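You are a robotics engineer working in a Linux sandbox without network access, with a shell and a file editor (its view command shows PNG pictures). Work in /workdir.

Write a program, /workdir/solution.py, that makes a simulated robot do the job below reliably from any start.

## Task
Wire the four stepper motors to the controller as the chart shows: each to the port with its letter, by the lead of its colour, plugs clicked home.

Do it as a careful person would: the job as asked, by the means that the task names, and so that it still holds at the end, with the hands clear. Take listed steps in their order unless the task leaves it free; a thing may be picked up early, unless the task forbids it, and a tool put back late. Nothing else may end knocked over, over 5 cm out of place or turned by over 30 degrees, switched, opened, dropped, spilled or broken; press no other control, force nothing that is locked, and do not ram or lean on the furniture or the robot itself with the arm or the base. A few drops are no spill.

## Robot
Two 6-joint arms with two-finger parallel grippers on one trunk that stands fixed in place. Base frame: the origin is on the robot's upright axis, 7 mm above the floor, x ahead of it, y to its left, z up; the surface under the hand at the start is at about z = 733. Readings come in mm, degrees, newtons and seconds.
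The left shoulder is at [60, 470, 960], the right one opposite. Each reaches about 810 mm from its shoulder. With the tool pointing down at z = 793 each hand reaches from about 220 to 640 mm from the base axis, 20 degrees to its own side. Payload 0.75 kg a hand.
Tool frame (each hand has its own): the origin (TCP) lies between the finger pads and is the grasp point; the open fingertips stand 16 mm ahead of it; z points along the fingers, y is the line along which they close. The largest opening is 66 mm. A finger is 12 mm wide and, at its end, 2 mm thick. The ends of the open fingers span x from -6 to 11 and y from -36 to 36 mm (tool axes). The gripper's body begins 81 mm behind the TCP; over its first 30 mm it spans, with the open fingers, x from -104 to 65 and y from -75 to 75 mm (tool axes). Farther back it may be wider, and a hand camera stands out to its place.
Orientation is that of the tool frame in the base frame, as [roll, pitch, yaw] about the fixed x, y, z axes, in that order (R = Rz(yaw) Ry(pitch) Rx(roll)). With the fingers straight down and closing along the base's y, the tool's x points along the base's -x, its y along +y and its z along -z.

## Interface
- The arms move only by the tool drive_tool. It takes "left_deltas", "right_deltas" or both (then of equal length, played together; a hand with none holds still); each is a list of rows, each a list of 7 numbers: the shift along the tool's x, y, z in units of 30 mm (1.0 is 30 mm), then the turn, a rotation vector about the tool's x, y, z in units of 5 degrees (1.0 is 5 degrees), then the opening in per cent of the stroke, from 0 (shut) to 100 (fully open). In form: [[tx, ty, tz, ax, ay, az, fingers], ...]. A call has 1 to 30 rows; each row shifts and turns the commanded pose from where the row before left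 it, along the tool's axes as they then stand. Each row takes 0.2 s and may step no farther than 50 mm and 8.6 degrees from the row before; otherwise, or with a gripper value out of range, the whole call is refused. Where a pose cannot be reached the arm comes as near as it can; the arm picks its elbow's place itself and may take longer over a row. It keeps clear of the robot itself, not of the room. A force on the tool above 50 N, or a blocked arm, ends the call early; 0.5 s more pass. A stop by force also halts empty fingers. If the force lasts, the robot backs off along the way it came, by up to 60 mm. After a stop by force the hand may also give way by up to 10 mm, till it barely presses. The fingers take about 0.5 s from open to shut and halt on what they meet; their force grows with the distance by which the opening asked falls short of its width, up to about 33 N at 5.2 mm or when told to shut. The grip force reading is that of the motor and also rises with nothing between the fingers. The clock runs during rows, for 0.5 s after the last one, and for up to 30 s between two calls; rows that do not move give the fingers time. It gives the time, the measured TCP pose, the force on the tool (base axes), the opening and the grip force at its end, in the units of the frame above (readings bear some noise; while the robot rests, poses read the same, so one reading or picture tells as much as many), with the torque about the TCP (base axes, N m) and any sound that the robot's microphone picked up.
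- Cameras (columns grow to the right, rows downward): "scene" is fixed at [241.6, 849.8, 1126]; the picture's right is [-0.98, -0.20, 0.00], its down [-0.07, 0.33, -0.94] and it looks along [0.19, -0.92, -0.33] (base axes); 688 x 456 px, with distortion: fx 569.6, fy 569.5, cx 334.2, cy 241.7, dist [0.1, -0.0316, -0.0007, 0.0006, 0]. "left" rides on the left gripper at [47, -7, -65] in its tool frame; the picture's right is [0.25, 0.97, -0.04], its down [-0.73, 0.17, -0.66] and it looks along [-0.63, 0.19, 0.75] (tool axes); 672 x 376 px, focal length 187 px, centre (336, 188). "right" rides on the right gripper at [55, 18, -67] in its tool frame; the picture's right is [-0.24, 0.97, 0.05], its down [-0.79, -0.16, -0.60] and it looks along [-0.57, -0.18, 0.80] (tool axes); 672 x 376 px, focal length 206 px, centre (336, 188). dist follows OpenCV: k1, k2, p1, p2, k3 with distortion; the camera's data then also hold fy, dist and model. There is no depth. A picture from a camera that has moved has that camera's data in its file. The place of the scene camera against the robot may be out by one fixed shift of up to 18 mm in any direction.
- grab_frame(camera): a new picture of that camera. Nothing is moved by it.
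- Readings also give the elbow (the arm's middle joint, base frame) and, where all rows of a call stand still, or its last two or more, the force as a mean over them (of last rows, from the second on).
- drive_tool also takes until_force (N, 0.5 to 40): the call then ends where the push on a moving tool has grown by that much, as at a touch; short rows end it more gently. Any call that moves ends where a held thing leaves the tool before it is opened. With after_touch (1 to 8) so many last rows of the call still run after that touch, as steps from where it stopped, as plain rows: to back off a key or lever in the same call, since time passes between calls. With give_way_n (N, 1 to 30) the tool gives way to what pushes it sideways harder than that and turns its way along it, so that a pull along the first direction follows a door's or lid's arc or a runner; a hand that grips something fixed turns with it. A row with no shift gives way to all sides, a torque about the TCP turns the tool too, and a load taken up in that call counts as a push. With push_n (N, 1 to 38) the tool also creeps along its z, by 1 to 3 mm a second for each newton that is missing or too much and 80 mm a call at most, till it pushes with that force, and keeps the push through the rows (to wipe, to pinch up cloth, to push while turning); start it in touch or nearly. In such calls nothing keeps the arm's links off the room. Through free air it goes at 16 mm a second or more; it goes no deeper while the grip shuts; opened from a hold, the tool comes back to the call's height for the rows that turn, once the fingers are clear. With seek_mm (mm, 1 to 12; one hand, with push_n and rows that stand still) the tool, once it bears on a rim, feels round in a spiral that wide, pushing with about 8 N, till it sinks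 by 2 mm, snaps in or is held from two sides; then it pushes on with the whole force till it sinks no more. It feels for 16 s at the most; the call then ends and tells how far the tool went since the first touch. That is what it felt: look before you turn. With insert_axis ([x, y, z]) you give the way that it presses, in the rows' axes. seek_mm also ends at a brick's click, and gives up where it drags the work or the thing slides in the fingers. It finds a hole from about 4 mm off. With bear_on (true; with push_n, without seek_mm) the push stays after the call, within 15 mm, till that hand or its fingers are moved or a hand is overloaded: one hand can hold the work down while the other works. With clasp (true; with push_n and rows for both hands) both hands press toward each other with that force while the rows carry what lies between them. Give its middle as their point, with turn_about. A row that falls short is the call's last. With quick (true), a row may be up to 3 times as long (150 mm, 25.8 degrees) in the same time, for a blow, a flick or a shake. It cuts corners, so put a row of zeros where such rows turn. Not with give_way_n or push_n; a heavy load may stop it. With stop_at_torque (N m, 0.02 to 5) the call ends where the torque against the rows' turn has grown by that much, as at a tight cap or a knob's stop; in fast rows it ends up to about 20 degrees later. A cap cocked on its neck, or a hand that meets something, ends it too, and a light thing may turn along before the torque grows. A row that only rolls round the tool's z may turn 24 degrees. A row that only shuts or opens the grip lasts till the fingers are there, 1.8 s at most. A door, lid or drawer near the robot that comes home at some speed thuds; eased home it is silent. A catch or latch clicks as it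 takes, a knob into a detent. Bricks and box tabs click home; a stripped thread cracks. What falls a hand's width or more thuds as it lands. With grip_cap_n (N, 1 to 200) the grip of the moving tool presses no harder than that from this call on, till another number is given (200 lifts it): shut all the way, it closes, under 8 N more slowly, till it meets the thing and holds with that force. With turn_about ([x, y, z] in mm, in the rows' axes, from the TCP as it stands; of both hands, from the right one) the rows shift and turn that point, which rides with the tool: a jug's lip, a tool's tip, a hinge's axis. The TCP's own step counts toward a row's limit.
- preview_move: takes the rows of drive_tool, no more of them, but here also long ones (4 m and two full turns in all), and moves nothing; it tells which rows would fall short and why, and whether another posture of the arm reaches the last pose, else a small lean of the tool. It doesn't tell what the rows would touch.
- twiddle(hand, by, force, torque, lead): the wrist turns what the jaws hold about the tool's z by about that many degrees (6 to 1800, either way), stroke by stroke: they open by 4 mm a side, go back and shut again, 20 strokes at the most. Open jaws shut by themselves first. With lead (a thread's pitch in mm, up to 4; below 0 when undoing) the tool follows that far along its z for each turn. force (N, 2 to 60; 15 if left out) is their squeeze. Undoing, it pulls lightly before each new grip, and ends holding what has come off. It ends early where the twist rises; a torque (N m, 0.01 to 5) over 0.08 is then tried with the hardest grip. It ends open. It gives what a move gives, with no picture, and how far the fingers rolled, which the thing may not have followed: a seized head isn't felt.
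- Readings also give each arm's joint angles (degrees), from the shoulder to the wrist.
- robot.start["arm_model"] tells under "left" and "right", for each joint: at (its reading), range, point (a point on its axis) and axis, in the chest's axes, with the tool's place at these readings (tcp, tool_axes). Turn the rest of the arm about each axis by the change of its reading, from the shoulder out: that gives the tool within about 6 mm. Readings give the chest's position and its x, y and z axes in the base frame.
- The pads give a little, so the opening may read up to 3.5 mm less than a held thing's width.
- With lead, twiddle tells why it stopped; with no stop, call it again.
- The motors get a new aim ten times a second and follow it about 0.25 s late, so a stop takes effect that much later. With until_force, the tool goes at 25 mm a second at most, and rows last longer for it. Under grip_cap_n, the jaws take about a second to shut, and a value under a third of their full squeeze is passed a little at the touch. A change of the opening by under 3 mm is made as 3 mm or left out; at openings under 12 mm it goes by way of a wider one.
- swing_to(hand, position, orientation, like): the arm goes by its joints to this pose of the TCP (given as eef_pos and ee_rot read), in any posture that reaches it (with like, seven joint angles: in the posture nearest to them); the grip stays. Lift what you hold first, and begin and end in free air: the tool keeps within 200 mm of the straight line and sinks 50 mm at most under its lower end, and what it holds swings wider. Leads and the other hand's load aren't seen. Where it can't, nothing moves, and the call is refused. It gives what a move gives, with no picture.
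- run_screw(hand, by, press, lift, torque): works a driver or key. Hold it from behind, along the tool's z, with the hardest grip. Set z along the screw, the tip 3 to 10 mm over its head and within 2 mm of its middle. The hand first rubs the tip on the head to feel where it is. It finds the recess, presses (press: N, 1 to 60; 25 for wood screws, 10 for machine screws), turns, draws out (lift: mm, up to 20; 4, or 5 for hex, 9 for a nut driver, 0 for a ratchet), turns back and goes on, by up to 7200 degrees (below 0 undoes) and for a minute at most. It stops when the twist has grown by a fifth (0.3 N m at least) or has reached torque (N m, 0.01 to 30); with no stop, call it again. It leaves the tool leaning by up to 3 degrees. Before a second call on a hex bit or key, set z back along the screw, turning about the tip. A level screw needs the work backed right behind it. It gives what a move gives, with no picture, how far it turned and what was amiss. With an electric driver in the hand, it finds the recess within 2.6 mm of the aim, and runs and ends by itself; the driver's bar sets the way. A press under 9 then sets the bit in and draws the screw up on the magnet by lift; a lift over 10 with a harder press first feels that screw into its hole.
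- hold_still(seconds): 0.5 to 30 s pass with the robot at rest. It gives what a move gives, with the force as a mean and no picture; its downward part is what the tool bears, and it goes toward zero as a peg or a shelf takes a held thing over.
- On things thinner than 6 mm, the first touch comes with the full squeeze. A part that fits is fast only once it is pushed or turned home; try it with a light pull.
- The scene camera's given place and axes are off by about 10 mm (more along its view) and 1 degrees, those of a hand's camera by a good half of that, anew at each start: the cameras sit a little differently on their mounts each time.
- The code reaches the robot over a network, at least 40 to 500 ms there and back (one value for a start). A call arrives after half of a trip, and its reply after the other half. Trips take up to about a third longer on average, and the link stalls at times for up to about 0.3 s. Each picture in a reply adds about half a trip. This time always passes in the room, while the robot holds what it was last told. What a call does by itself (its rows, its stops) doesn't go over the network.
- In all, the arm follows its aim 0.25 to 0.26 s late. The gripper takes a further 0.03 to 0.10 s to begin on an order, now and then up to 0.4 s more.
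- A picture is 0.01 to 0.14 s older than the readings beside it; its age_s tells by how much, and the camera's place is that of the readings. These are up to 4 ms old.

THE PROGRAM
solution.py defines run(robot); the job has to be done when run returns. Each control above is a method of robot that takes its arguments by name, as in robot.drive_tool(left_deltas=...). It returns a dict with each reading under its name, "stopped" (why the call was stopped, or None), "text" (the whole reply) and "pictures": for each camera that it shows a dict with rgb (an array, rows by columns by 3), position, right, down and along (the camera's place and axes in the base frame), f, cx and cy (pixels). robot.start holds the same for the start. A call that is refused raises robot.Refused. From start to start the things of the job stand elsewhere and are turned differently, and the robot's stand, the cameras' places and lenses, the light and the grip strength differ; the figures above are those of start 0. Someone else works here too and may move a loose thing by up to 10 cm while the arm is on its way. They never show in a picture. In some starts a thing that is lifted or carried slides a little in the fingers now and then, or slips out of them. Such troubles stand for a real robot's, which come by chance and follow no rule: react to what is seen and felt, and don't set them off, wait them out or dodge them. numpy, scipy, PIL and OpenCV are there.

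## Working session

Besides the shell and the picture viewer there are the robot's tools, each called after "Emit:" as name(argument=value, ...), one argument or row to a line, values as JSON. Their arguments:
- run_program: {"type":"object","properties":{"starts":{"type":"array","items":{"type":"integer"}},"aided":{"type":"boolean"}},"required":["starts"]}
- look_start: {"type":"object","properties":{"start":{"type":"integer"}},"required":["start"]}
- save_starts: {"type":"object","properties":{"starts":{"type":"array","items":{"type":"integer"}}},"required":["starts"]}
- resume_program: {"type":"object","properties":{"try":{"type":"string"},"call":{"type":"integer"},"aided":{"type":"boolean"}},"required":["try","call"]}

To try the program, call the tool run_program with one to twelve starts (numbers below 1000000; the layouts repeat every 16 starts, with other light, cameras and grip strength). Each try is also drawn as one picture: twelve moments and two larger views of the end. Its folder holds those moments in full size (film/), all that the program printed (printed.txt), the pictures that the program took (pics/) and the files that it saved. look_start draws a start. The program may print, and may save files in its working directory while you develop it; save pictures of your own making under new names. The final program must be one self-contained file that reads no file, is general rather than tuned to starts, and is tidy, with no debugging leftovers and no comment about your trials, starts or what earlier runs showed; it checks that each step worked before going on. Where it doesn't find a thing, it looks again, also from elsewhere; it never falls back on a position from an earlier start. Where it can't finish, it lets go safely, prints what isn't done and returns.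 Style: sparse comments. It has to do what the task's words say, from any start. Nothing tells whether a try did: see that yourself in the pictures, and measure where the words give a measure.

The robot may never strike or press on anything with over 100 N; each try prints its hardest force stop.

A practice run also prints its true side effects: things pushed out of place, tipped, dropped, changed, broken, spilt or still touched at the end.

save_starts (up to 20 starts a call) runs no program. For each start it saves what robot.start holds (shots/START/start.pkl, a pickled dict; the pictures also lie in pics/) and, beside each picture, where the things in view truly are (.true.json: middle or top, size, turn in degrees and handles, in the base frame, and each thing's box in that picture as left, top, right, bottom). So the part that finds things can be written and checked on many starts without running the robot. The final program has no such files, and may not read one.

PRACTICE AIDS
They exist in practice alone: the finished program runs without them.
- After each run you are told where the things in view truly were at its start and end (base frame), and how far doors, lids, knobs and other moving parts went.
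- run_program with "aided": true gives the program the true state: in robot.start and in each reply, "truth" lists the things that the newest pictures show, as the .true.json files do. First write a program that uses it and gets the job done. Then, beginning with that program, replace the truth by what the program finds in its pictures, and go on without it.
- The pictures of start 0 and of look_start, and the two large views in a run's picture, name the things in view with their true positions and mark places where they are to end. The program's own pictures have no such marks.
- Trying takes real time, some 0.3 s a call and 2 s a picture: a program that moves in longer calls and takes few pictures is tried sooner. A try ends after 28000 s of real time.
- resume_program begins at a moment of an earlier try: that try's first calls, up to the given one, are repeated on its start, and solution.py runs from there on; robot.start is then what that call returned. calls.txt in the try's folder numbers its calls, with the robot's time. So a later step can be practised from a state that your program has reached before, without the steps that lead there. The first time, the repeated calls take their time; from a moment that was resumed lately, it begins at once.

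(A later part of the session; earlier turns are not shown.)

Emit:
run_program(
  starts=[110,111,112,113,114,115,116,117,118,119,120,123],
)

```text
start 110: the program ran to its end; ended at 588 s after 391 calls; force stops 0; side effects: none; picture: runs/031_start110/film.png
truly, at the start (base frame, mm): green motor lead middle [373.0, 8.0, 750.0]; green motor plug middle [309.0, 241.0, 752.0], turned 19.0 degrees; green motor plug middle [330.0, -201.0, 753.0], turned 130.0 degrees; yellow motor lead middle [378.0, 33.0, 748.0]; yellow motor plug middle [403.0, 264.0, 752.0], turned -33.0 degrees; yellow motor plug middle [374.0, -211.0, 752.0], turned 176.0 degrees; blue motor lead middle [389.0, 4.0, 750.0]; blue motor plug middle [338.0, 241.0, 752.0], turned 1.0 degrees; blue motor plug middle [469.0, -230.0, 752.0], turned -159.0 degrees; red motor lead middle [513.0, -16.0, 748.0]; red motor plug middle [480.0, 207.0, 752.0], turned -24.0 degrees; red motor plug middle [498.0, -247.0, 752.0], turned 162.0 degrees; dropper bottle middle [361.0, 349.0, 799.0], turned -62.0 degrees; dusting brush middle [289.0, 405.0, 800.0], turned -129.0 degrees
truly, at the end (base frame, mm): green motor lead middle [413.0, 51.0, 757.0]; green motor plug middle [540.0, 125.0, 774.0], turned -89.0 degrees; green motor plug middle [540.0, -36.0, 775.0], turned -90.0 degrees; yellow motor lead middle [463.0, -31.0, 760.0]; yellow motor plug middle [539.0, 168.0, 774.0], turned -88.0 degrees; yellow motor plug middle [539.0, -230.0, 775.0], turned -92.0 degrees; blue motor lead middle [449.0, -26.0, 756.0]; blue motor plug middle [540.0, 81.0, 774.0], turned -90.0 degrees; blue motor plug middle [539.0, -167.0, 775.0], turned -88.0 degrees; red motor lead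 middle [440.0, 44.0, 755.0]; red motor plug middle [540.0, 212.0, 774.0], turned -89.0 degrees; red motor plug middle [540.0, -101.0, 775.0], turned -90.0 degrees; dropper bottle middle [361.0, 349.0, 799.0], turned -62.0 degrees; bed glue stick middle [345.0, 578.0, 794.0], turned -88.0 degrees; cleaning caddy middle [525.0, 506.0, 766.0], turned -111.0 degrees
All eight plugs are home.

start 111: the program ran to its end; ended at 671 s after 420 calls; force stops 0; side effects: none; picture: runs/031_start111/film.png
truly, at the start (base frame, mm): green motor lead middle [306.0, -10.0, 749.0]; green motor plug middle [293.0, 230.0, 753.0], turned 27.0 degrees; green motor plug middle [237.0, -244.0, 753.0], turned 164.0 degrees; yellow motor lead middle [483.0, 50.0, 749.0]; yellow motor plug middle [454.0, 294.0, 753.0], turned 16.0 degrees; yellow motor plug middle [485.0, -196.0, 753.0], turned 174.0 degrees; blue motor lead middle [359.0, 49.0, 749.0]; blue motor plug middle [366.0, 297.0, 753.0], turned -1.0 degrees; blue motor plug middle [326.0, -196.0, 753.0], turned 166.0 degrees; red motor lead middle [451.0, -31.0, 749.0]; red motor plug middle [438.0, 203.0, 753.0], turned 6.0 degrees; red motor plug middle [357.0, -238.0, 753.0], turned 133.0 degrees; dropper bottle middle [380.0, 356.0, 800.0], turned -64.0 degrees; dusting brush middle [335.0, 435.0, 801.0], turned -69.0 degrees; grease pot middle [349.0, 498.0, 779.0], turned -74.0 degrees
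truly, at the end (base frame, mm): green motor lead middle [410.0, 40.0, 759.0]; green motor plug middle [541.0, 90.0, 774.0], turned -97.0 degrees; green motor plug middle [522.0, -70.0, 776.0], turned -98.0 degrees; yellow motor lead middle [451.0, -57.0, 757.0]; yellow motor plug middle [546.0, 130.0, 774.0], turned -93.0 degrees; yellow motor plug middle [499.0, -263.0, 776.0], turned -100.0 degrees; blue motor lead middle [410.0, -58.0, 758.0]; blue motor plug middle [537.0, 49.0, 774.0], turned -97.0 degrees; blue motor plug middle [507.0, -199.0, 776.0], turned -98.0 degrees; red motor lead middle [432.0, 30.0, 757.0]; red motor plug middle [551.0, 172.0, 774.0], turned -95.0 degrees; red motor plug middle [514.0, -135.0, 776.0], turned -99.0 degrees; dusting brush middle [335.0, 435.0, 801.0], turned -69.0 degrees; dropper bottle middle [380.0, 356.0, 800.0], turned -64.0 degrees; grease pot middle [349.0, 498.0, 779.0], turned -74.0 degrees; cleaning caddy middle [561.0, 462.0, 767.0], turned -91.0 degrees
All eight plugs are home.

start 112: the program ran to its end; ended at 862 s after 522 calls; force stops 0; side effects: none; picture: runs/031_start112/film.png
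truly, at the start (base frame, mm): green motor lead middle [357.0, 122.0, 736.0]; green motor plug middle [395.0, 366.0, 740.0], turned 1.0 degrees; green motor plug middle [268.0, -106.0, 740.0], turned 159.0 degrees; yellow motor lead middle [317.0, 38.0, 736.0]; yellow motor plug middle [377.0, -171.0, 740.0], turned -117.0 degrees; blue motor lead middle [498.0, 135.0, 736.0]; blue motor plug middle [483.0, 364.0, 740.0], turned 14.0 degrees; blue motor plug middle [440.0, -74.0, 740.0], turned 127.0 degrees; red motor lead middle [509.0, 122.0, 736.0]; red motor plug middle [423.0, 345.0, 740.0], turned 28.0 degrees; red motor plug middle [500.0, -114.0, 740.0], turned 164.0 degrees; dropper bottle middle [259.0, 430.0, 786.0], turned -122.0 degrees; cleaning caddy middle [480.0, 578.0, 754.0], turned -52.0 degrees
truly, at the end (base frame, mm): green motor lead middle [406.0, 143.0, 744.0]; green motor plug middle [527.0, 217.0, 762.0], turned -86.0 degrees; green motor plug middle [538.0, 57.0, 763.0], turned -86.0 degrees; yellow motor lead middle [465.0, 57.0, 755.0]; yellow motor plug middle [524.0, 261.0, 762.0], turned -86.0 degrees; yellow motor plug middle [551.0, -137.0, 763.0], turned -86.0 degrees; blue motor lead middle [431.0, 65.0, 744.0]; blue motor plug middle [530.0, 173.0, 762.0], turned -86.0 degrees; blue motor plug middle [546.0, -72.0, 763.0], turned -88.0 degrees; red motor lead middle [432.0, 125.0, 744.0]; red motor plug middle [521.0, 305.0, 762.0], turned -86.0 degrees; red motor plug middle [542.0, -8.0, 763.0], turned -85.0 degrees; dropper bottle middle [259.0, 430.0, 786.0], turned -122.0 degrees; dusting brush middle [327.0, 485.0, 788.0], turned -133.0 degrees; grease pot middle [254.0, 570.0, 765.0], turned -43.0 degrees; bed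 glue stick middle [275.0, 672.0, 781.0], turned -68.0 degrees
blue lead to E of the controller: something is in the fingers' way
All eight plugs are home.

start 113: the program ran to its end; ended at 669 s after 425 calls; force stops 0; side effects: none; picture: runs/031_start113/film.png
truly, at the start (base frame, mm): green motor lead middle [276.0, -11.0, 750.0]; green motor plug middle [298.0, 225.0, 754.0], turned -21.0 degrees; green motor plug middle [306.0, -254.0, 754.0], turned -176.0 degrees; yellow motor lead middle [337.0, -75.0, 750.0]; yellow motor plug middle [346.0, 174.0, 754.0], turned -2.0 degrees; yellow motor plug middle [331.0, -324.0, 754.0], turned 178.0 degrees; blue motor lead middle [385.0, -35.0, 750.0]; blue motor plug middle [428.0, 207.0, 754.0], turned -11.0 degrees; blue motor plug middle [409.0, -274.0, 754.0], turned -177.0 degrees; red motor lead middle [516.0, -64.0, 750.0]; red motor plug middle [504.0, 175.0, 754.0], turned 30.0 degrees; red motor plug middle [521.0, -298.0, 754.0], turned -155.0 degrees; dropper bottle middle [320.0, 321.0, 802.0], turned -91.0 degrees; dusting brush middle [291.0, 369.0, 803.0], turned -77.0 degrees; grease pot middle [294.0, 441.0, 781.0], turned -85.0 degrees
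truly, at the end (base frame, mm): green motor lead middle [403.0, 18.0, 761.0]; green motor plug middle [530.0, 80.0, 777.0], turned -91.0 degrees; green motor plug middle [527.0, -81.0, 778.0], turned -91.0 degrees; yellow motor lead middle [455.0, -75.0, 767.0]; yellow motor plug middle [532.0, 123.0, 777.0], turned -89.0 degrees; yellow motor plug middle [522.0, -275.0, 777.0], turned -92.0 degrees; blue motor lead middle [415.0, -87.0, 758.0]; blue motor plug middle [529.0, 37.0, 777.0], turned -91.0 degrees; blue motor plug middle [523.0, -210.0, 777.0], turned -92.0 degrees; red motor lead middle [429.0, 16.0, 758.0]; red motor plug middle [533.0, 167.0, 777.0], turned -90.0 degrees; red motor plug middle [525.0, -145.0, 777.0], turned -92.0 degrees; dusting brush middle [291.0, 369.0, 803.0], turned -77.0 degrees; dropper bottle middle [320.0, 321.0, 802.0], turned -91.0 degrees; cleaning caddy middle [512.0, 431.0, 769.0], turned -100.0 degrees
All eight plugs are home.

start 114: the program ran to its end; ended at 581 s after 403 calls; force stops 0; side effects: none; picture: runs/031_start114/film.png
truly, at the start (base frame, mm): green motor lead middle [313.0, -1.0, 747.0]; green motor plug middle [373.0, 240.0, 751.0], turned -14.0 degrees; green motor plug middle [254.0, -242.0, 751.0], turned 166.0 degrees; yellow motor lead middle [309.0, -78.0, 749.0]; yellow motor plug middle [320.0, 156.0, 751.0], turned -21.0 degrees; yellow motor plug middle [351.0, -308.0, 751.0], turned -137.0 degrees; blue motor lead middle [321.0, -98.0, 747.0]; blue motor plug middle [386.0, 141.0, 751.0], turned -15.0 degrees; blue motor plug middle [256.0, -338.0, 751.0], turned 165.0 degrees; red motor lead middle [478.0, 0.0, 747.0]; red motor plug middle [407.0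, 184.0, 751.0], turned 71.0 degrees; red motor plug middle [408.0, -213.0, 751.0], turned 165.0 degrees; dropper bottle middle [304.0, 320.0, 793.0], turned -108.0 degrees; dusting brush middle [371.0, 357.0, 794.0], turned -108.0 degrees; grease pot middle [335.0, 471.0, 774.0], turned -90.0 degrees
truly, at the end (base frame, mm): green motor lead middle [398.0, -11.0, 759.0]; green motor plug middle [529.0, 44.0, 773.0], turned -95.0 degrees; green motor plug middle [515.0, -116.0, 774.0], turned -94.0 degrees; yellow motor lead middle [442.0, -107.0, 763.0]; yellow motor plug middle [532.0, 86.0, 773.0], turned -91.0 degrees; yellow motor plug middle [498.0, -310.0, 774.0], turned -96.0 degrees; blue motor lead middle [401.0, -106.0, 756.0]; blue motor plug middle [525.0, 2.0, 773.0], turned -95.0 degrees; blue motor plug middle [504.0, -246.0, 774.0], turned -96.0 degrees; red motor lead middle [423.0, -15.0, 754.0]; red motor plug middle [535.0, 129.0, 773.0], turned -93.0 degrees; red motor plug middle [509.0, -181.0, 774.0], turned -95.0 degrees; dropper bottle middle [304.0, 320.0, 793.0], turned -108.0 degrees; dusting brush middle [371.0, 357.0, 794.0], turned -108.0 degrees; grease pot middle [335.0, 471.0, 774.0], turned -90.0 degrees; bed glue stick middle [405.0, 527.0, 788.0], turned -109.0 degrees
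All eight plugs are home.

start 115: the program ran to its end; ended at 630 s after 441 calls; force stops 0; side effects: none; picture: runs/031_start115/film.png
truly, at the start (base frame, mm): green motor lead middle [327.0, 44.0, 737.0]; green motor plug middle [320.0, 290.0, 741.0], turned 8.0 degrees; green motor plug middle [277.0, -194.0, 741.0], turned 162.0 degrees; yellow motor lead middle [361.0, 38.0, 737.0]; yellow motor plug middle [365.0, 287.0, 741.0], turned 2.0 degrees; yellow motor plug middle [367.0, -208.0, 741.0], turned -155.0 degrees; blue motor lead middle [420.0, 116.0, 738.0]; blue motor plug middle [462.0, 351.0, 741.0], turned -47.0 degrees; blue motor plug middle [491.0, -101.0, 741.0], turned -125.0 degrees; red motor lead middle [445.0, 83.0, 737.0]; red motor plug middle [439.0, 306.0, 741.0], turned -25.0 degrees; red motor plug middle [436.0, -152.0, 741.0], turned 174.0 degrees; dropper bottle middle [292.0, 447.0, 784.0], turned -135.0 degrees; dusting brush middle [351.0, 516.0, 785.0], turned -41.0 degrees
truly, at the end (base frame, mm): green motor lead middle [421.0, 141.0, 748.0]; green motor plug middle [544.0, 220.0, 764.0], turned -89.0 degrees; green motor plug middle [550.0, 58.0, 764.0], turned -88.0 degrees; yellow motor lead middle [475.0, 65.0, 753.0]; yellow motor plug middle [542.0, 262.0, 763.0], turned -87.0 degrees; yellow motor plug middle [557.0, -135.0, 764.0], turned -92.0 degrees; blue motor lead middle [434.0, 42.0, 745.0]; blue motor plug middle [546.0, 177.0, 763.0], turned -90.0 degrees; blue motor plug middle [555.0, -72.0, 764.0], turned -86.0 degrees; red motor lead middle [449.0, 144.0, 745.0]; red motor plug middle [540.0, 305.0, 763.0], turned -87.0 degrees; red motor plug middle [552.0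, -6.0, 764.0], turned -89.0 degrees; dropper bottle middle [292.0, 447.0, 784.0], turned -135.0 degrees; dusting brush middle [351.0, 516.0, 785.0], turned -41.0 degrees; grease pot middle [280.0, 576.0, 764.0], turned -69.0 degrees; cleaning caddy middle [546.0, 550.0, 753.0], turned -88.0 degrees
All eight plugs are home.

start 116: the program ran to its end; ended at 674 s after 428 calls; force stops 0; side effects: none; picture: runs/031_start116/film.png
truly, at the start (base frame, mm): green motor lead middle [301.0, 106.0, 750.0]; green motor plug middle [257.0, 343.0, 753.0], turned 4.0 degrees; green motor plug middle [371.0, -127.0, 753.0], turned 179.0 degrees; yellow motor lead middle [314.0, 6.0, 749.0]; yellow motor plug middle [329.0, 243.0, 753.0], turned -29.0 degrees; yellow motor plug middle [258.0, -223.0, 753.0], turned 151.0 degrees; blue motor lead middle [352.0, 90.0, 749.0]; blue motor plug middle [371.0, 321.0, 753.0], turned 10.0 degrees; blue motor plug middle [400.0, -151.0, 753.0], turned -169.0 degrees; red motor lead middle [459.0, -1.0, 749.0]; red motor plug middle [431.0, 226.0, 753.0], turned 45.0 degrees; red motor plug middle [483.0, -221.0, 753.0], turned -143.0 degrees; dropper bottle middle [355.0, 408.0, 795.0], turned -97.0 degrees; dusting brush middle [286.0, 478.0, 796.0], turned -96.0 degrees
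truly, at the end (base frame, mm): green motor lead middle [441.0, 72.0, 765.0]; green motor plug middle [531.0, 168.0, 775.0], turned -90.0 degrees; green motor plug middle [533.0, 6.0, 776.0], turned -89.0 degrees; yellow motor lead middle [460.0, 12.0, 763.0]; yellow motor plug middle [530.0, 210.0, 775.0], turned -88.0 degrees; yellow motor plug middle [535.0, -188.0, 776.0], turned -93.0 degrees; blue motor lead middle [426.0, 20.0, 758.0]; blue motor plug middle [530.0, 124.0, 775.0], turned -89.0 degrees; blue motor plug middle [535.0, -124.0, 776.0], turned -90.0 degrees; red motor lead middle [431.0, 93.0, 757.0]; red motor plug middle [530.0, 254.0, 775.0], turned -89.0 degrees; red motor plug middle [533.0, -58.0, 776.0], turned -91.0 degrees; dusting brush middle [286.0, 478.0, 796.0], turned -96.0 degrees; dropper bottle middle [355.0, 408.0, 795.0], turned -97.0 degrees; cleaning caddy middle [521.0, 491.0, 765.0], turned -83.0 degrees
All eight plugs are home.

start 117: the program ran to its end; ended at 703 s after 440 calls; force stops 0; side effects: none; picture: runs/031_start117/film.png
truly, at the start (base frame, mm): green motor lead middle [331.0, 24.0, 746.0]; green motor plug middle [367.0, 247.0, 750.0], turned -54.0 degrees; green motor plug middle [331.0, -217.0, 750.0], turned 171.0 degrees; yellow motor lead middle [398.0, -55.0, 746.0]; yellow motor plug middle [338.0, 180.0, 750.0], turned 24.0 degrees; yellow motor plug middle [362.0, -291.0, 750.0], turned 159.0 degrees; blue motor lead middle [445.0, 52.0, 746.0]; blue motor plug middle [412.0, 292.0, 750.0], turned -3.0 degrees; blue motor plug middle [508.0, -187.0, 750.0], turned -175.0 degrees; red motor lead middle [531.0, -55.0, 746.0]; red motor plug middle [510.0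, 177.0, 750.0], turned -17.0 degrees; red motor plug middle [560.0, -297.0, 750.0], turned 167.0 degrees; dropper bottle middle [283.0, 330.0, 793.0], turned -92.0 degrees; dusting brush middle [315.0, 380.0, 794.0], turned -98.0 degrees; grease pot middle [293.0, 456.0, 773.0], turned -83.0 degrees; bed glue stick middle [370.0, 519.0, 788.0], turned -130.0 degrees
truly, at the end (base frame, mm): green motor lead middle [416.0, 24.0, 756.0]; green motor plug middle [542.0, 100.0, 772.0], turned -90.0 degrees; green motor plug middle [545.0, -61.0, 773.0], turned -89.0 degrees; yellow motor lead middle [468.0, -63.0, 760.0]; yellow motor plug middle [540.0, 142.0, 772.0], turned -86.0 degrees; yellow motor plug middle [549.0, -256.0, 773.0], turned -90.0 degrees; blue motor lead middle [444.0, -42.0, 754.0]; blue motor plug middle [543.0, 56.0, 772.0], turned -89.0 degrees; blue motor plug middle [547.0, -191.0, 773.0], turned -89.0 degrees; red motor lead middle [449.0, 27.0, 753.0]; red motor plug middle [540.0, 187.0, 772.0], turned -88.0 degrees; red motor plug middle [546.0, -125.0, 773.0], turned -91.0 degrees; dusting brush middle [315.0, 380.0, 794.0], turned -98.0 degrees; dropper bottle middle [283.0, 330.0, 793.0], turned -92.0 degrees; grease pot middle [293.0, 456.0, 773.0], turned -83.0 degrees; bed glue stick middle [370.0, 519.0, 788.0], turned -130.0 degrees
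All eight plugs are home.

start 118: the program ran to its end; ended at 810 s after 450 calls; force stops 0; side effects: none; picture: runs/031_start118/film.png
truly, at the start (base frame, mm): green motor lead middle [313.0, -11.0, 738.0]; green motor plug middle [334.0, 232.0, 742.0], turned -19.0 degrees; green motor plug middle [300.0, -256.0, 742.0], turned 176.0 degrees; yellow motor lead middle [430.0, -21.0, 738.0]; yellow motor plug middle [428.0, 213.0, 742.0], turned -30.0 degrees; yellow motor plug middle [470.0, -264.0, 742.0], turned -174.0 degrees; blue motor lead middle [494.0, -94.0, 738.0]; blue motor plug middle [544.0, 148.0, 742.0], turned -11.0 degrees; blue motor plug middle [425.0, -322.0, 742.0], turned 127.0 degrees; red motor lead middle [437.0, -82.0, 739.0]; red motor plug middle [483.0, 156.0, 742.0], turned 12.0 degrees; red motor plug middle [397.0, -326.0, 742.0], turned 159.0 degrees; dropper bottle middle [359.0, 268.0, 789.0], turned -67.0 degrees; dusting brush middle [325.0, 379.0, 790.0], turned -121.0 degrees
truly, at the end (base frame, mm): green motor lead middle [402.0, 6.0, 748.0]; green motor plug middle [533.0, 62.0, 763.0], turned -94.0 degrees; green motor plug middle [520.0, -98.0, 765.0], turned -95.0 degrees; yellow motor lead middle [447.0, -89.0, 751.0]; yellow motor plug middle [537.0, 104.0, 763.0], turned -91.0 degrees; yellow motor plug middle [503.0, -292.0, 764.0], turned -96.0 degrees; blue motor lead middle [408.0, -102.0, 745.0]; blue motor plug middle [531.0, 20.0, 763.0], turned -94.0 degrees; blue motor plug middle [508.0, -228.0, 764.0], turned -93.0 degrees; red motor lead middle [430.0, 6.0, 745.0]; red motor plug middle [541.0, 146.0, 763.0], turned -93.0 degrees; red motor plug middle [514.0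, -163.0, 764.0], turned -96.0 degrees; dusting brush middle [325.0, 379.0, 790.0], turned -121.0 degrees; grease pot middle [321.0, 469.0, 768.0], turned -59.0 degrees; dropper bottle middle [359.0, 268.0, 789.0], turned -67.0 degrees; bed glue stick middle [323.0, 535.0, 784.0], turned -148.0 degrees
All eight plugs are home.

start 119: the program ran to its end; ended at 573 s after 379 calls; force stops 0; side effects: none; picture: runs/031_start119/film.png
truly, at the start (base frame, mm): green motor lead middle [297.0, -12.0, 749.0]; green motor plug middle [310.0, 228.0, 753.0], turned -4.0 degrees; green motor plug middle [295.0, -255.0, 753.0], turned 176.0 degrees; yellow motor lead middle [384.0, -40.0, 749.0]; yellow motor plug middle [335.0, 185.0, 753.0], turned 0.0 degrees; yellow motor plug middle [361.0, -260.0, 753.0], turned 156.0 degrees; blue motor lead middle [498.0, 43.0, 749.0]; blue motor plug middle [505.0, 291.0, 753.0], turned -1.0 degrees; blue motor plug middle [492.0, -205.0, 753.0], turned 179.0 degrees; red motor lead middle [496.0, -65.0, 750.0]; red motor plug middle [456.0, 181.0, 753.0], turned 11.0 degrees; red motor plug middle [559.0, -305.0, 753.0], turned -167.0 degrees; dropper bottle middle [283.0, 324.0, 798.0], turned -43.0 degrees; dusting brush middle [347.0, 356.0, 799.0], turned -126.0 degrees
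truly, at the end (base frame, mm): green motor lead middle [420.0, 34.0, 759.0]; green motor plug middle [542.0, 104.0, 775.0], turned -87.0 degrees; green motor plug middle [547.0, -57.0, 776.0], turned -87.0 degrees; yellow motor lead middle [474.0, -56.0, 759.0]; yellow motor plug middle [541.0, 146.0, 775.0], turned -84.0 degrees; yellow motor plug middle [553.0, -251.0, 776.0], turned -90.0 degrees; blue motor lead middle [466.0, -14.0, 759.0]; blue motor plug middle [544.0, 63.0, 775.0], turned -90.0 degrees; blue motor plug middle [551.0, -186.0, 776.0], turned -91.0 degrees; red motor lead middle [466.0, -2.0, 758.0]; red motor plug middle [539.0, 189.0, 775.0], turned -85.0 degrees; red motor plug middle [549.0, -122.0, 776.0], turned -87.0 degrees; dusting brush middle [347.0, 356.0, 799.0], turned -126.0 degrees; dropper bottle middle [283.0, 324.0, 798.0], turned -43.0 degrees; grease pot middle [277.0, 464.0, 778.0], turned -55.0 degrees; bed glue stick middle [271.0, 523.0, 793.0], turned -41.0 degrees
All eight plugs are home.

start 120: the program ran to its end; ended at 904 s after 479 calls; force stops 0; side effects: none; picture: runs/031_start120/film.png
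truly, at the start (base frame, mm): green motor lead middle [305.0, 90.0, 733.0]; green motor plug middle [269.0, 329.0, 737.0], turned 21.0 degrees; green motor plug middle [257.0, -143.0, 737.0], turned 175.0 degrees; yellow motor lead middle [408.0, 90.0, 733.0]; yellow motor plug middle [384.0, 314.0, 737.0], turned 49.0 degrees; yellow motor plug middle [331.0, -126.0, 737.0], turned 129.0 degrees; blue motor lead middle [494.0, 134.0, 733.0]; blue motor plug middle [442.0, 369.0, 737.0], turned 28.0 degrees; blue motor plug middle [484.0, -105.0, 737.0], turned -166.0 degrees; red motor lead middle [379.0, 71.0, 734.0]; red motor plug middle [347.0, 308.0, 737.0], turned -12.0 degrees; red motor plug middle [409.0, -168.0, 737.0], turned 159.0 degrees; dropper bottle middle [333.0, 404.0, 779.0], turned -137.0 degrees; dusting brush middle [347.0, 489.0, 780.0], turned -51.0 degrees; grease pot middle [349.0, 543.0, 760.0], turned -127.0 degrees; cleaning caddy middle [523.0, 530.0, 749.0], turned -91.0 degrees
truly, at the end (base frame, mm): green motor lead middle [471.0, 119.0, 744.0]; green motor plug middle [533.0, 181.0, 759.0], turned -93.0 degrees; green motor plug middle [529.0, 20.0, 761.0], turned -93.0 degrees; yellow motor lead middle [458.0, 31.0, 744.0]; yellow motor plug middle [534.0, 222.0, 759.0], turned -88.0 degrees; yellow motor plug middle [526.0, -175.0, 760.0], turned -94.0 degrees; blue motor lead middle [437.0, 53.0, 742.0]; blue motor plug middle [532.0, 138.0, 759.0], turned -92.0 degrees; blue motor plug middle [528.0, -111.0, 760.0], turned -92.0 degrees; red motor lead middle [438.0, 119.0, 743.0]; red motor plug middle [535.0, 266.0, 759.0], turned -92.0 degrees; red motor plug middle [529.0, -46.0, 760.0], turned -89.0 degrees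; dropper bottle middle [333.0, 404.0, 779.0], turned -137.0 degrees; dusting brush middle [347.0, 489.0, 780.0], turned -51.0 degrees; grease pot middle [349.0, 543.0, 760.0], turned -127.0 degrees; bed glue stick middle [301.0, 587.0, 774.0], turned -73.0 degrees
All eight plugs are home.

start 123: the program ran to its end; ended at 739 s after 472 calls; force stops 0; side effects: none; picture: runs/031_start123/film.png
truly, at the start (base frame, mm): green motor lead middle [363.0, 137.0, 745.0]; green motor plug middle [308.0, 374.0, 750.0], turned 1.0 degrees; green motor plug middle [423.0, -99.0, 750.0], turned -172.0 degrees; yellow motor lead middle [362.0, 46.0, 746.0]; yellow motor plug middle [349.0, 291.0, 750.0], turned -2.0 degrees; yellow motor plug middle [423.0, -195.0, 750.0], turned -165.0 degrees; blue motor lead middle [496.0, 42.0, 745.0]; blue motor plug middle [421.0, 247.0, 750.0], turned 68.0 degrees; blue motor plug middle [523.0, -166.0, 750.0], turned -112.0 degrees; red motor lead middle [542.0, 81.0, 745.0]; red motor plug middle [437.0, 286.0, 750.0], turned 51.0 degrees; red motor plug middle [556.0, -154.0, 750.0], turned 175.0 degrees; dropper bottle middle [318.0, 459.0, 794.0], turned -84.0 degrees; dusting brush middle [251.0, 533.0, 795.0], turned -60.0 degrees; grease pot middle [257.0, 591.0, 774.0], turned -43.0 degrees
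truly, at the end (base frame, mm): green motor lead middle [426.0, 155.0, 754.0]; green motor plug middle [543.0, 241.0, 772.0], turned -84.0 degrees; green motor plug middle [562.0, 81.0, 772.0], turned -83.0 degrees; yellow motor lead middle [487.0, 79.0, 761.0]; yellow motor plug middle [537.0, 284.0, 773.0], turned -82.0 degrees; yellow motor plug middle [584.0, -112.0, 772.0], turned -85.0 degrees; blue motor lead middle [522.0, 90.0, 753.0]; blue motor plug middle [548.0, 197.0, 773.0], turned -83.0 degrees; blue motor plug middle [577.0, -48.0, 772.0], turned -82.0 degrees; red motor lead middle [467.0, 167.0, 754.0]; red motor plug middle [533.0, 329.0, 772.0], turned -85.0 degrees; red motor plug middle [569.0, 17.0, 772.0], turned -85.0 degrees; dropper bottle middle [318.0, 459.0, 794.0], turned -84.0 degrees; dusting brush middle [251.0, 533.0, 795.0], turned -60.0 degrees; grease pot middle [257.0, 591.0, 774.0], turned -43.0 degrees; cleaning caddy middle [436.0, 599.0, 762.0], turned -92.0 degrees
All eight plugs are home.
```

View /workdir/runs/031_start120/film.png

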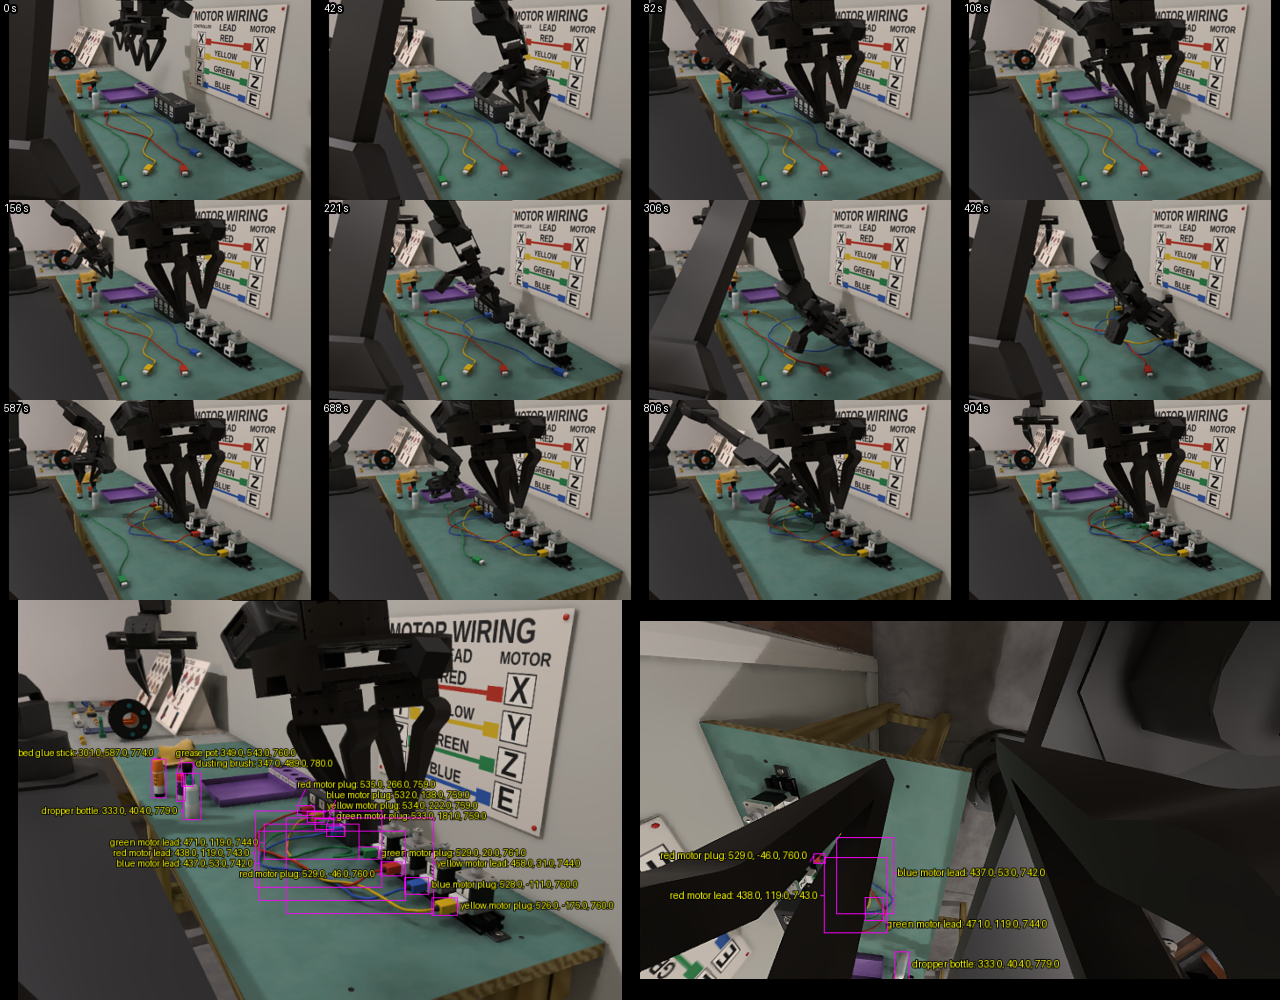

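```bash
cd /workdir && cp solution.py solution_031.py && for d in runs/031_*; do echo $d; cat $d/printed.txt; done; sed -n 1,420p solution.py
```

```text
runs/031_start110
All eight plugs are home.
runs/031_start111
All eight plugs are home.
runs/031_start112
blue lead to E of the controller: something is in the fingers' way
All eight plugs are home.
runs/031_start113
All eight plugs are home.
runs/031_start114
All eight plugs are home.
runs/031_start115
All eight plugs are home.
runs/031_start116
All eight plugs are home.
runs/031_start117
All eight plugs are home.
runs/031_start118
All eight plugs are home.
runs/031_start119
All eight plugs are home.
runs/031_start120
All eight plugs are home.
runs/031_start123
All eight plugs are home.
"""Wires four stepper motors to their controller as the wall chart shows."""
import contextlib
import functools
import itertools
import time

import cv2
import numpy as np
from scipy.spatial.transform import Rotation

HANDS = ("left", "right")
SIDE = {"left": 1, "right": -1}
EX, EY, EZ = np.eye(3)


# ---------------------------------------------------------------- geometry

def turn(vector):
    """Rotation matrix of a rotation vector in degrees."""
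    return cv2.Rodrigues(np.radians(np.asarray(vector, float)))[0]


def turn_of(R):
    return Rotation.from_matrix(R).as_rotvec(degrees=True)


def pose(p=(0, 0, 0), R=None):
    T = np.eye(4)
    T[:3, 3] = p
    if R is not None:
        T[:3, :3] = R
    return T


def inv(T):
    return pose(-T[:3, :3].T @ T[:3, 3], T[:3, :3].T)


def apply(T, points):
    return np.asarray(points, float) @ T[:3, :3].T + T[:3, 3]


def step(x):
    return pose(x[:3], turn(x[3:6]))


def unstep(T):
    return np.r_[T[:3, 3], turn_of(T[:3, :3])]


def shifted(T, offset):
    return pose(T[:3, 3] + offset, T[:3, :3])


def level(p, yaw):
    return pose(p, turn(EZ * yaw))


def heading(T):
    return float(np.degrees(np.arctan2(T[1, 0], T[0, 0])))


def wrap(angle):
    return (angle + 180) % 360 - 180


def hand_pose(p, yaw, lean):
    """Tool pose with the camera side toward yaw and the fingers leaning that way from straight down."""
    return pose(p, turn(EZ * yaw) @ turn(-EY * lean) @ np.diag([1.0, -1, -1]))


def between(A, B, t):
    return pose(A[:3, 3] + t * (B[:3, 3] - A[:3, 3]), A[:3, :3] @ turn(t * turn_of(A[:3, :3].T @ B[:3, :3])))


def norm(v):
    return np.linalg.norm(v, axis=-1)


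def jacobian(fun, x, h=1e-4):
    r = fun(x)
    return r, np.stack([(fun(x + d) - r) / h for d in np.eye(len(x)) * h], 1)


def hidden(eye, points, boxes):
    """Which points are behind one of the boxes (low corner, high corner) as seen from eye."""
    ray = eye - points
    ray = np.where(np.abs(ray) < 1e-9, 1e-9, ray)
    out = np.zeros(len(points), bool)
    for low, high in boxes:
        a, b = (np.add(low, 0.05) - points) / ray, (np.subtract(high, 0.05) - points) / ray
        out |= np.maximum(np.minimum(a, b).max(1), 0) < np.minimum(np.maximum(a, b).min(1), 1)
    return out


def corners(low, high):
    return np.array(list(itertools.product(*zip(low, high))), float)


# ---------------------------------------------------------------- kinematics

JOINTS = [0, 1, 3, 4, 5, 6]


class Chain:
    """Waist, shoulder, elbow and a spherical wrist, with the lengths of the robot's arm model."""

    def __init__(self, model, chest):
        at = np.array(model["at"])[JOINTS]
        points = np.array(model["point"])[JOINTS] + chest
        self.range = np.array(model["range"])[JOINTS]
        self.sense = np.sign(model["axis"][0][2])
        self.shoulder = points[1]
        upper = points[2] - points[1]
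        self.upper, self.fore = norm(upper), norm(points[4] - points[2])
        self.hand = norm(np.add(model["tcp"], chest) - points[4])
        self.crank = np.degrees(np.arctan2(upper @ turn(EZ * self.sense * at[0])[:, 0], upper[2])) - at[1]

    def frames(self, q):
        """Tool pose, and a point on and the direction of each joint's axis."""
        s = self.sense
        waist = turn(EZ * s * q[0])
        elbow = self.shoulder + waist @ turn(EY * (q[1] + self.crank))[:, 2] * self.upper
        fore = waist @ turn(EY * (q[1] + q[2])) @ turn(EZ * s * q[3])
        wrist = elbow + fore[:, 2] * self.fore
        R = fore @ turn(EY * q[4]) @ turn(EZ * s * q[5])
        points = np.array([self.shoulder, self.shoulder, elbow, wrist, wrist, wrist])
        axes = np.array([s * EZ, waist[:, 1], waist[:, 1], s * fore[:, 2], fore[:, 1], s * R[:, 2]])
        return pose(wrist + R[:, 2] * self.hand, R), points, axes

    def tool(self, q):
        return self.frames(q)[0]

    def joints(self, T):
        """Joint angles for a tool pose, elbow up; where the arm is too short, it points that way."""
        w, a, b = T[:3, 3] - T[:3, 2] * self.hand - self.shoulder, self.upper, self.fore
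        d = np.clip(norm(w), abs(a - b) + 1, 0.9992 * (a + b))
        waist = np.degrees(np.arctan2(w[1], w[0]))
        slope = np.degrees(np.arccos(w[2] / norm(w)))
        upper = slope - np.degrees(np.arccos((a * a + d * d - b * b) / (2 * a * d))) - self.crank
        fore = slope + np.degrees(np.arccos((b * b + d * d - a * a) / (2 * b * d)))
        R = (turn(EZ * waist) @ turn(EY * fore)).T @ T[:3, :3]
        roll, bend, spin = np.degrees([np.arctan2(R[1, 2], R[0, 2]), np.arccos(np.clip(R[2, 2], -1, 1)),
                                       np.arctan2(R[2, 1], -R[2, 0])])
        return np.array([self.sense * waist, upper, fore - upper, self.sense * roll, bend, self.sense * spin])

    def lever(self, q, point):
        """Matrix from force (N) and moment (N m) at a point to the joints' torques."""
        _, points, axes = self.frames(q)
        return np.c_[np.cross(axes, point - points) / 1000, axes]

    def weight(self, q):
        """Rough torque of the arm's own weight on each joint."""
        T, points, axes = self.frames(q)
        masses = [(0.8, 0.3 * points[1] + 0.7 * points[2], 2), (0.8, 0.45 * points[2] + 0.55 * points[3], 3),
                  (0.85, apply(T, [-12, 0, -95]), 6)]
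        return sum(9.81e-3 * kg * np.cross(p - points, axes)[:, 2] * (np.arange(6) < n) for kg, p, n in masses)


# ---------------------------------------------------------------- pictures

COLOURS = ("red", "yellow", "green", "blue")
TIP_Z, TIP_X = 16.0, (-1.6, 8.3)


def ramp(x, low, high):
    return np.clip((x - low) / (high - low), 0, 1)


def sample(image, uv, mode=cv2.INTER_LINEAR):
    uv = np.asarray(uv, np.float32)
    return cv2.remap(image, uv[..., 0], uv[..., 1], mode)


def fill_hull(image, uv, value):
    hull = cv2.convexHull(np.round(np.clip(uv, -3000, 3000) * 8).astype(np.int32))
    cv2.fillConvexPoly(image, hull, value, shift=3)


def finger_sections(width, side):
    """Corners of a finger's cross-sections in the tool frame, from the tip back."""
    sections = [(TIP_Z, TIP_X, (0, 1.7)), (-32, (-19, 19), (4.5, 23)), (-50, (-27, 28), (6, 36)),
                (-81, (-27, 28), (8, 40))]
    return [np.array([(x, side * (width / 2 + y), z) for x in xs for y in ys]) for z, xs, ys in sections]


class View:
    """A hand camera's picture, with the arm's readings and the colour maps made from it."""

    def __init__(self, picture, arm):
        self.rgb = picture["rgb"]
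        self.f, self.centre = picture["f"], np.array([picture["cx"], picture["cy"]]) - 0.5
        axes = np.array([picture["right"], picture["down"], picture["along"]]).T
        self.arm, self.q, self.width = arm, arm.q, arm.width
        self.mount = inv(arm.chain.tool(self.q)) @ pose(picture["position"], Rotation.from_matrix(axes).as_matrix())

    @property
    def cam(self):
        return self.arm.true_tool(self.q) @ self.in_tool

    @property
    def in_tool(self):
        return self.mount @ step(self.arm.error[-6:])

    def pixels(self, points):
        uv = points[..., :2] / np.maximum(points[..., 2:], 2) * self.f + self.centre
        return np.clip(uv, -5000, 5000)

    def on_plane(self, uv, z):
        """Where the rays of these pixels meet a level plane; far away if they don't."""
        cam = self.cam
        rays = np.concatenate([(uv - self.centre) / self.f, np.ones_like(uv[..., :1])], -1) @ cam[:3, :3].T
        return cam[:3, 3] + rays * (z - cam[2, 3]) / np.minimum(rays[..., 2:], -1e-3)

    def at(self, name, points):
        """A map's values at a grid of points in the room."""
        return sample(self[name], self.pixels(apply(inv(self.cam), points)))

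    @functools.lru_cache(maxsize=48)
    def __getitem__(self, name):
        return np.asarray(self.make(name), np.float32)

    def make(self, name):
        rgb = np.asarray(self.rgb, np.float32)
        r, g, b = cv2.split(rgb)
        if name == "grey":
            return (r + g + b) / 3
        if name == "pale":
            return np.minimum(np.minimum(r, g), b)
        if name == "clear":
            mask = np.ones(r.shape, np.uint8)
            for side in (1, -1):
                uv = [self.pixels(apply(inv(self.in_tool), s)) for s in finger_sections(self.width, side)]
                for near, far in zip(uv, uv[1:]):
                    fill_hull(mask, np.r_[near, far], 0)
            return cv2.erode(mask, np.ones((5, 5), np.uint8))
        if name == "tint":
            logs = np.log(cv2.GaussianBlur(rgb, (0, 0), 0.7) + 6)
            return logs[..., [0, 2]] - logs[..., [1]]
        if name == "mat tint":
            uv = np.stack(np.meshgrid(np.arange(0.0, r.shape[1], 4), np.arange(0.0, r.shape[0], 4)), -1)
            tint = self["tint"][::4, ::4]
            mat = self.arm.bench.on_mat(self.on_plane(uv, self.arm.bench.height)) & (self["clear"][::4, ::4] > 0)
            mat &= (tint[..., 0] < -0.1) & (self["grey"][::4, ::4] > 20)
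            if mat.sum() > 300:
                self.arm.mat_tint = np.median(tint[mat], 0)
            return self.arm.mat_tint
        u, v = cv2.split(self["tint"])
        mu, mv = self["mat tint"]
        if name.endswith(" edge"):
            return {"red": r - g, "yellow": (r + g) / 2 - b, "blue": b - np.maximum(g, r),
                    "green": g - np.maximum(r * np.exp(-mu), b * np.exp(-mv))}[name[:-5]]
        lit = ramp(np.maximum(np.maximum(r, g), b), 15, 30)
        if name == "red":
            return lit * ramp(u, 0.4, 0.7) * ramp(v, -0.9, -0.6) * ramp(v, 0.6, 0.4)
        if name == "yellow":
            return lit * ramp(v - mv / 2, -0.3, -0.6) * ramp(u, -0.2, -0.03) * ramp(u, 0.65, 0.45)
        if name == "blue":
            return lit * ramp(v - mv / 2, 0.2, 0.45) * ramp(u, 0.0, -0.2)
        if name == "green":
            return lit * ramp(np.minimum(0.75 * (mu - u), 1.3 * (mv - v)), 0.1, 0.26)
        if name == "white":
            return ramp(np.hypot(u + 0.02, v - mv / 4), 0.28, 0.16) * self["pale"]
        if name == "mat":
            mat = lit * ramp(np.hypot(0.8 * (u - mu + 0.02), v - mv), 0.17, 0.11)
            shade = np.percentile(np.r_[self["grey"][mat * self["clear"] > 0.9], 100], 70)
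            return mat * ramp(self["grey"], 1.5 * shade, 1.25 * shade)
        if name == "flat":
            return np.max([self[part] for part in ("mat", *COLOURS)], 0)
        raise KeyError(name)


# ---------------------------------------------------------------- fitting outlines

def panel(x, half, low, high, sense=1):
    """Edges (start, end, way to the bright side) of an upright rectangle."""
    points = np.array([(x, half, high), (x, -half, high), (x, -half, low), (x, half, low)], float)
    return [(a, b, sense * (points.mean(0) - (a + b) / 2)) for a, b in zip(points, np.roll(points, -1, 0))]


def silhouette(box, eye, radius=0.0):
    """Edges of a bright, rounded box's outline, keyed by the two faces (axis, end) that meet there."""
    box = np.add(box, [[radius], [-radius]])
    seen = np.array([eye < box[0], eye > box[1]])
    edges = {}
    for (i, j), a, b in itertools.product(((0, 1), (0, 2), (1, 2)), (0, 1), (0, 1)):
        if seen[a, i] != seen[b, j]:
            ends = box.copy()
            ends[:, i], ends[:, j] = box[a, i], box[b, j]
            inward, across = box.mean(0) - ends.mean(0), np.cross(ends[1] - ends[0], ends[0] - eye)
            edges[i, a, j, b] = (*(ends - radius * np.sign(across @ inward) * across / norm(across)), inward)
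    return edges


class Shape:
    """A rigid thing, made of like units at fixed anchors; a unit's size may vary."""
    anchors = np.zeros((1, 3))
    solids = ()
    behind_fingers = True
    spacing = 4

    def edges(self, eye):
        """Pairs of a map's name and the unit's edges that show in it."""
        raise NotImplementedError

    def boxes(self, size):
        return [anchor + size * np.array(box) for anchor in self.anchors for box in self.solids]

    def probes(self, view, T, size):
        """Visible points along the edges: anchor, offset from it, pixel, normal and map name."""
        eye = inv(T)[:3, 3]
        rows = [(anchor, edge, name) for anchor in self.anchors
                for name, edges in self.edges((eye - anchor) / size) for edge in edges]
        anchor, edge, name = (np.array(column) for column in zip(*rows))
        ends = view.pixels(apply(T, anchor[:, None] + size * edge[:, :2]))
        length = np.maximum(norm(ends[:, 0] - ends[:, 1]), 3)
        count = np.clip((length - 3) / self.spacing, 1, 14).astype(int)
        t = np.concatenate([0.5 + ((np.arange(n) + 0.5) / n - 0.5) * (1 - 3 / px) for n, px in zip(count, length)])
        anchor, edge, name = (np.repeat(column, count, 0) for column in (anchor, edge, name))
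        along = edge[:, 1] - edge[:, 0]
        offset = edge[:, 0] + t[:, None] * along
        points = anchor + size * offset
        uv = view.pixels(apply(T, points))
        normal = (view.pixels(apply(T, points + 0.01 * along)) - uv)[:, ::-1] * [1, -1]
        bright = view.pixels(apply(T, points + 0.01 * edge[:, 2])) - uv
        normal *= (np.sign((bright * normal).sum(1)) / (norm(normal) + 1e-12))[:, None]
        seen = (apply(T, points)[:, 2] > 15) & (uv > 5).all(1) & (uv < 2 * view.centre - 5).all(1)
        seen &= ~hidden(eye, points, self.boxes(size))
        if self.behind_fingers:
            seen &= sample(view["clear"], uv[None])[0] > 0.9
        return anchor[seen], offset[seen], uv[seen], normal[seen], name[seen]


class Fingers(Shape):
    behind_fingers = False

    def __init__(self, width):
        self.half = width / 2

    def edges(self, eye):
        edges = []
        for s in (1, -1):
            back, front = (TIP_X[0], s * (self.half - 0.1), TIP_Z), (TIP_X[1], s * (self.half - 0.1), TIP_Z)
            outer = (TIP_X[1], s * (self.half + 1.6), TIP_Z)
            edges += [(back, front, EZ), (back, (-20, s * (self.half + 5), -35), -EX),
                      (front, outer, EZ), (outer, (14.4, s * (self.half + 15.5), -15), EX)]
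        return [("grey", edges)]


class Row(Shape):
    """Four sockets; the origin lies between them on their face, x into them, z up."""

    def __init__(self):
        self.taken = set()

    def boxes(self, size):
        plugs = [self.port(k, size) + size * np.array(box) for k in self.taken for box in PlugShape.solids]
        return super().boxes(size) + [box + [[-1], [1]] for box in plugs]


class Controller(Row):
    name, pitch, tag_x, tag_z = "controller", 45.0, 0.0, 24.0
    solids = (((1, -93, -30), (90, 93, 39)),)

    def port(self, k, size):
        return EY * (1.5 - k) * self.pitch * size

    def edges(self, eye):
        one = panel(0, 7.3, -4.25, 4.25, -1) + panel(0, 12.25, -9.55, 9.55) + panel(0.05, 12.2, 14.2, 33.75)
        edges = [(a + self.port(k, 1), b + self.port(k, 1), c) for k in range(4) for a, b, c in one]
        return [("grey", edges + [((1.3, 80, -30.1), (1.3, -80, -30.1), -EZ)])]


class Motors(Row):
    name, pitch, tag_x, tag_z = "motors", 65.0, 12.9, 20.5
    anchors = np.outer(1.5 - np.arange(4), EY) * pitch
    socket = ((0, -13.15, -9.65), (12.95, 13.15, 9.65))
    solids = (socket, ((14, -17.4, -12), (55, 17.4, 37.8)), ((17, -21, -12), (55, 21, 37.8)),
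              ((24, -10, 38), (44, 10, 64)), ((12, -39, -29), (56, 39, -13)))

    def port(self, k, size):
        return self.anchors[k]

    def edges(self, eye):
        edges = [e for key, e in silhouette(self.socket, eye).items() if key != (0, 1, 2, 1)]
        edges += panel(0, 7.2, -4.05, 4.05, -1) + panel(self.tag_x, 12.4, 10.7, 30)[1::2]
        edges.append(((12.95, 17.4, 38.3), (12.95, -17.4, 38.3), EX))
        for screw in itertools.product((18.75, 49.75), (15.5, -15.5), (38.3,)):
            for out, along in ((EX, EY), (EY, EX), (-EX, EY), (-EY, EX)):
                edges.append((screw + 2.05 * out - along / 2, screw + 2.05 * out + along / 2, out))
        return [("pale", edges)]


class PlugShape(Shape):
    """Origin where the white nose leaves the body, x along the nose."""
    body = ((-26, -8.7, -6.6), (0, 8.7, 6.6))
    nose = ((0, -6.5, -3.6), (9, 6.5, 3.6))
    collar = ((-34, -4, -4), (-26, 4, 4))
    solids = (body, nose, collar)
    spacing = 2.5

    def __init__(self, colour, seated):
        self.colour, self.seated = colour, seated

    def edges(self, eye):
        nose = [edge for key, edge in silhouette(self.nose, eye, 0.4).items() if key[:2] != (0, 0) and not self.seated]
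        return [(self.colour + " edge", silhouette(self.body, eye, 1.45).values()), ("pale", nose)]

    def boxes(self, size):
        return [box + [[cut], [-cut]] for box, cut in zip(super().boxes(size), (0.8, 0.4, 0))]


def find_edges(view, uv, normal, names, reach):
    """The nearest strong rise along each normal: its pixel, and a weight that is 0 where there is none."""
    s = np.arange(-reach - 1, reach + 1.01, 0.5)
    profile = np.zeros((len(uv), len(s)))
    for name in set(names):
        k = names == name
        line, across = uv[k, None] + s[:, None] * normal[k, None], normal[k, None, ::-1] * [1, -1]
        profile[k] = sum(sample(view[name], line + d * across, cv2.INTER_CUBIC) for d in (-1, 0, 1)) / 3
```

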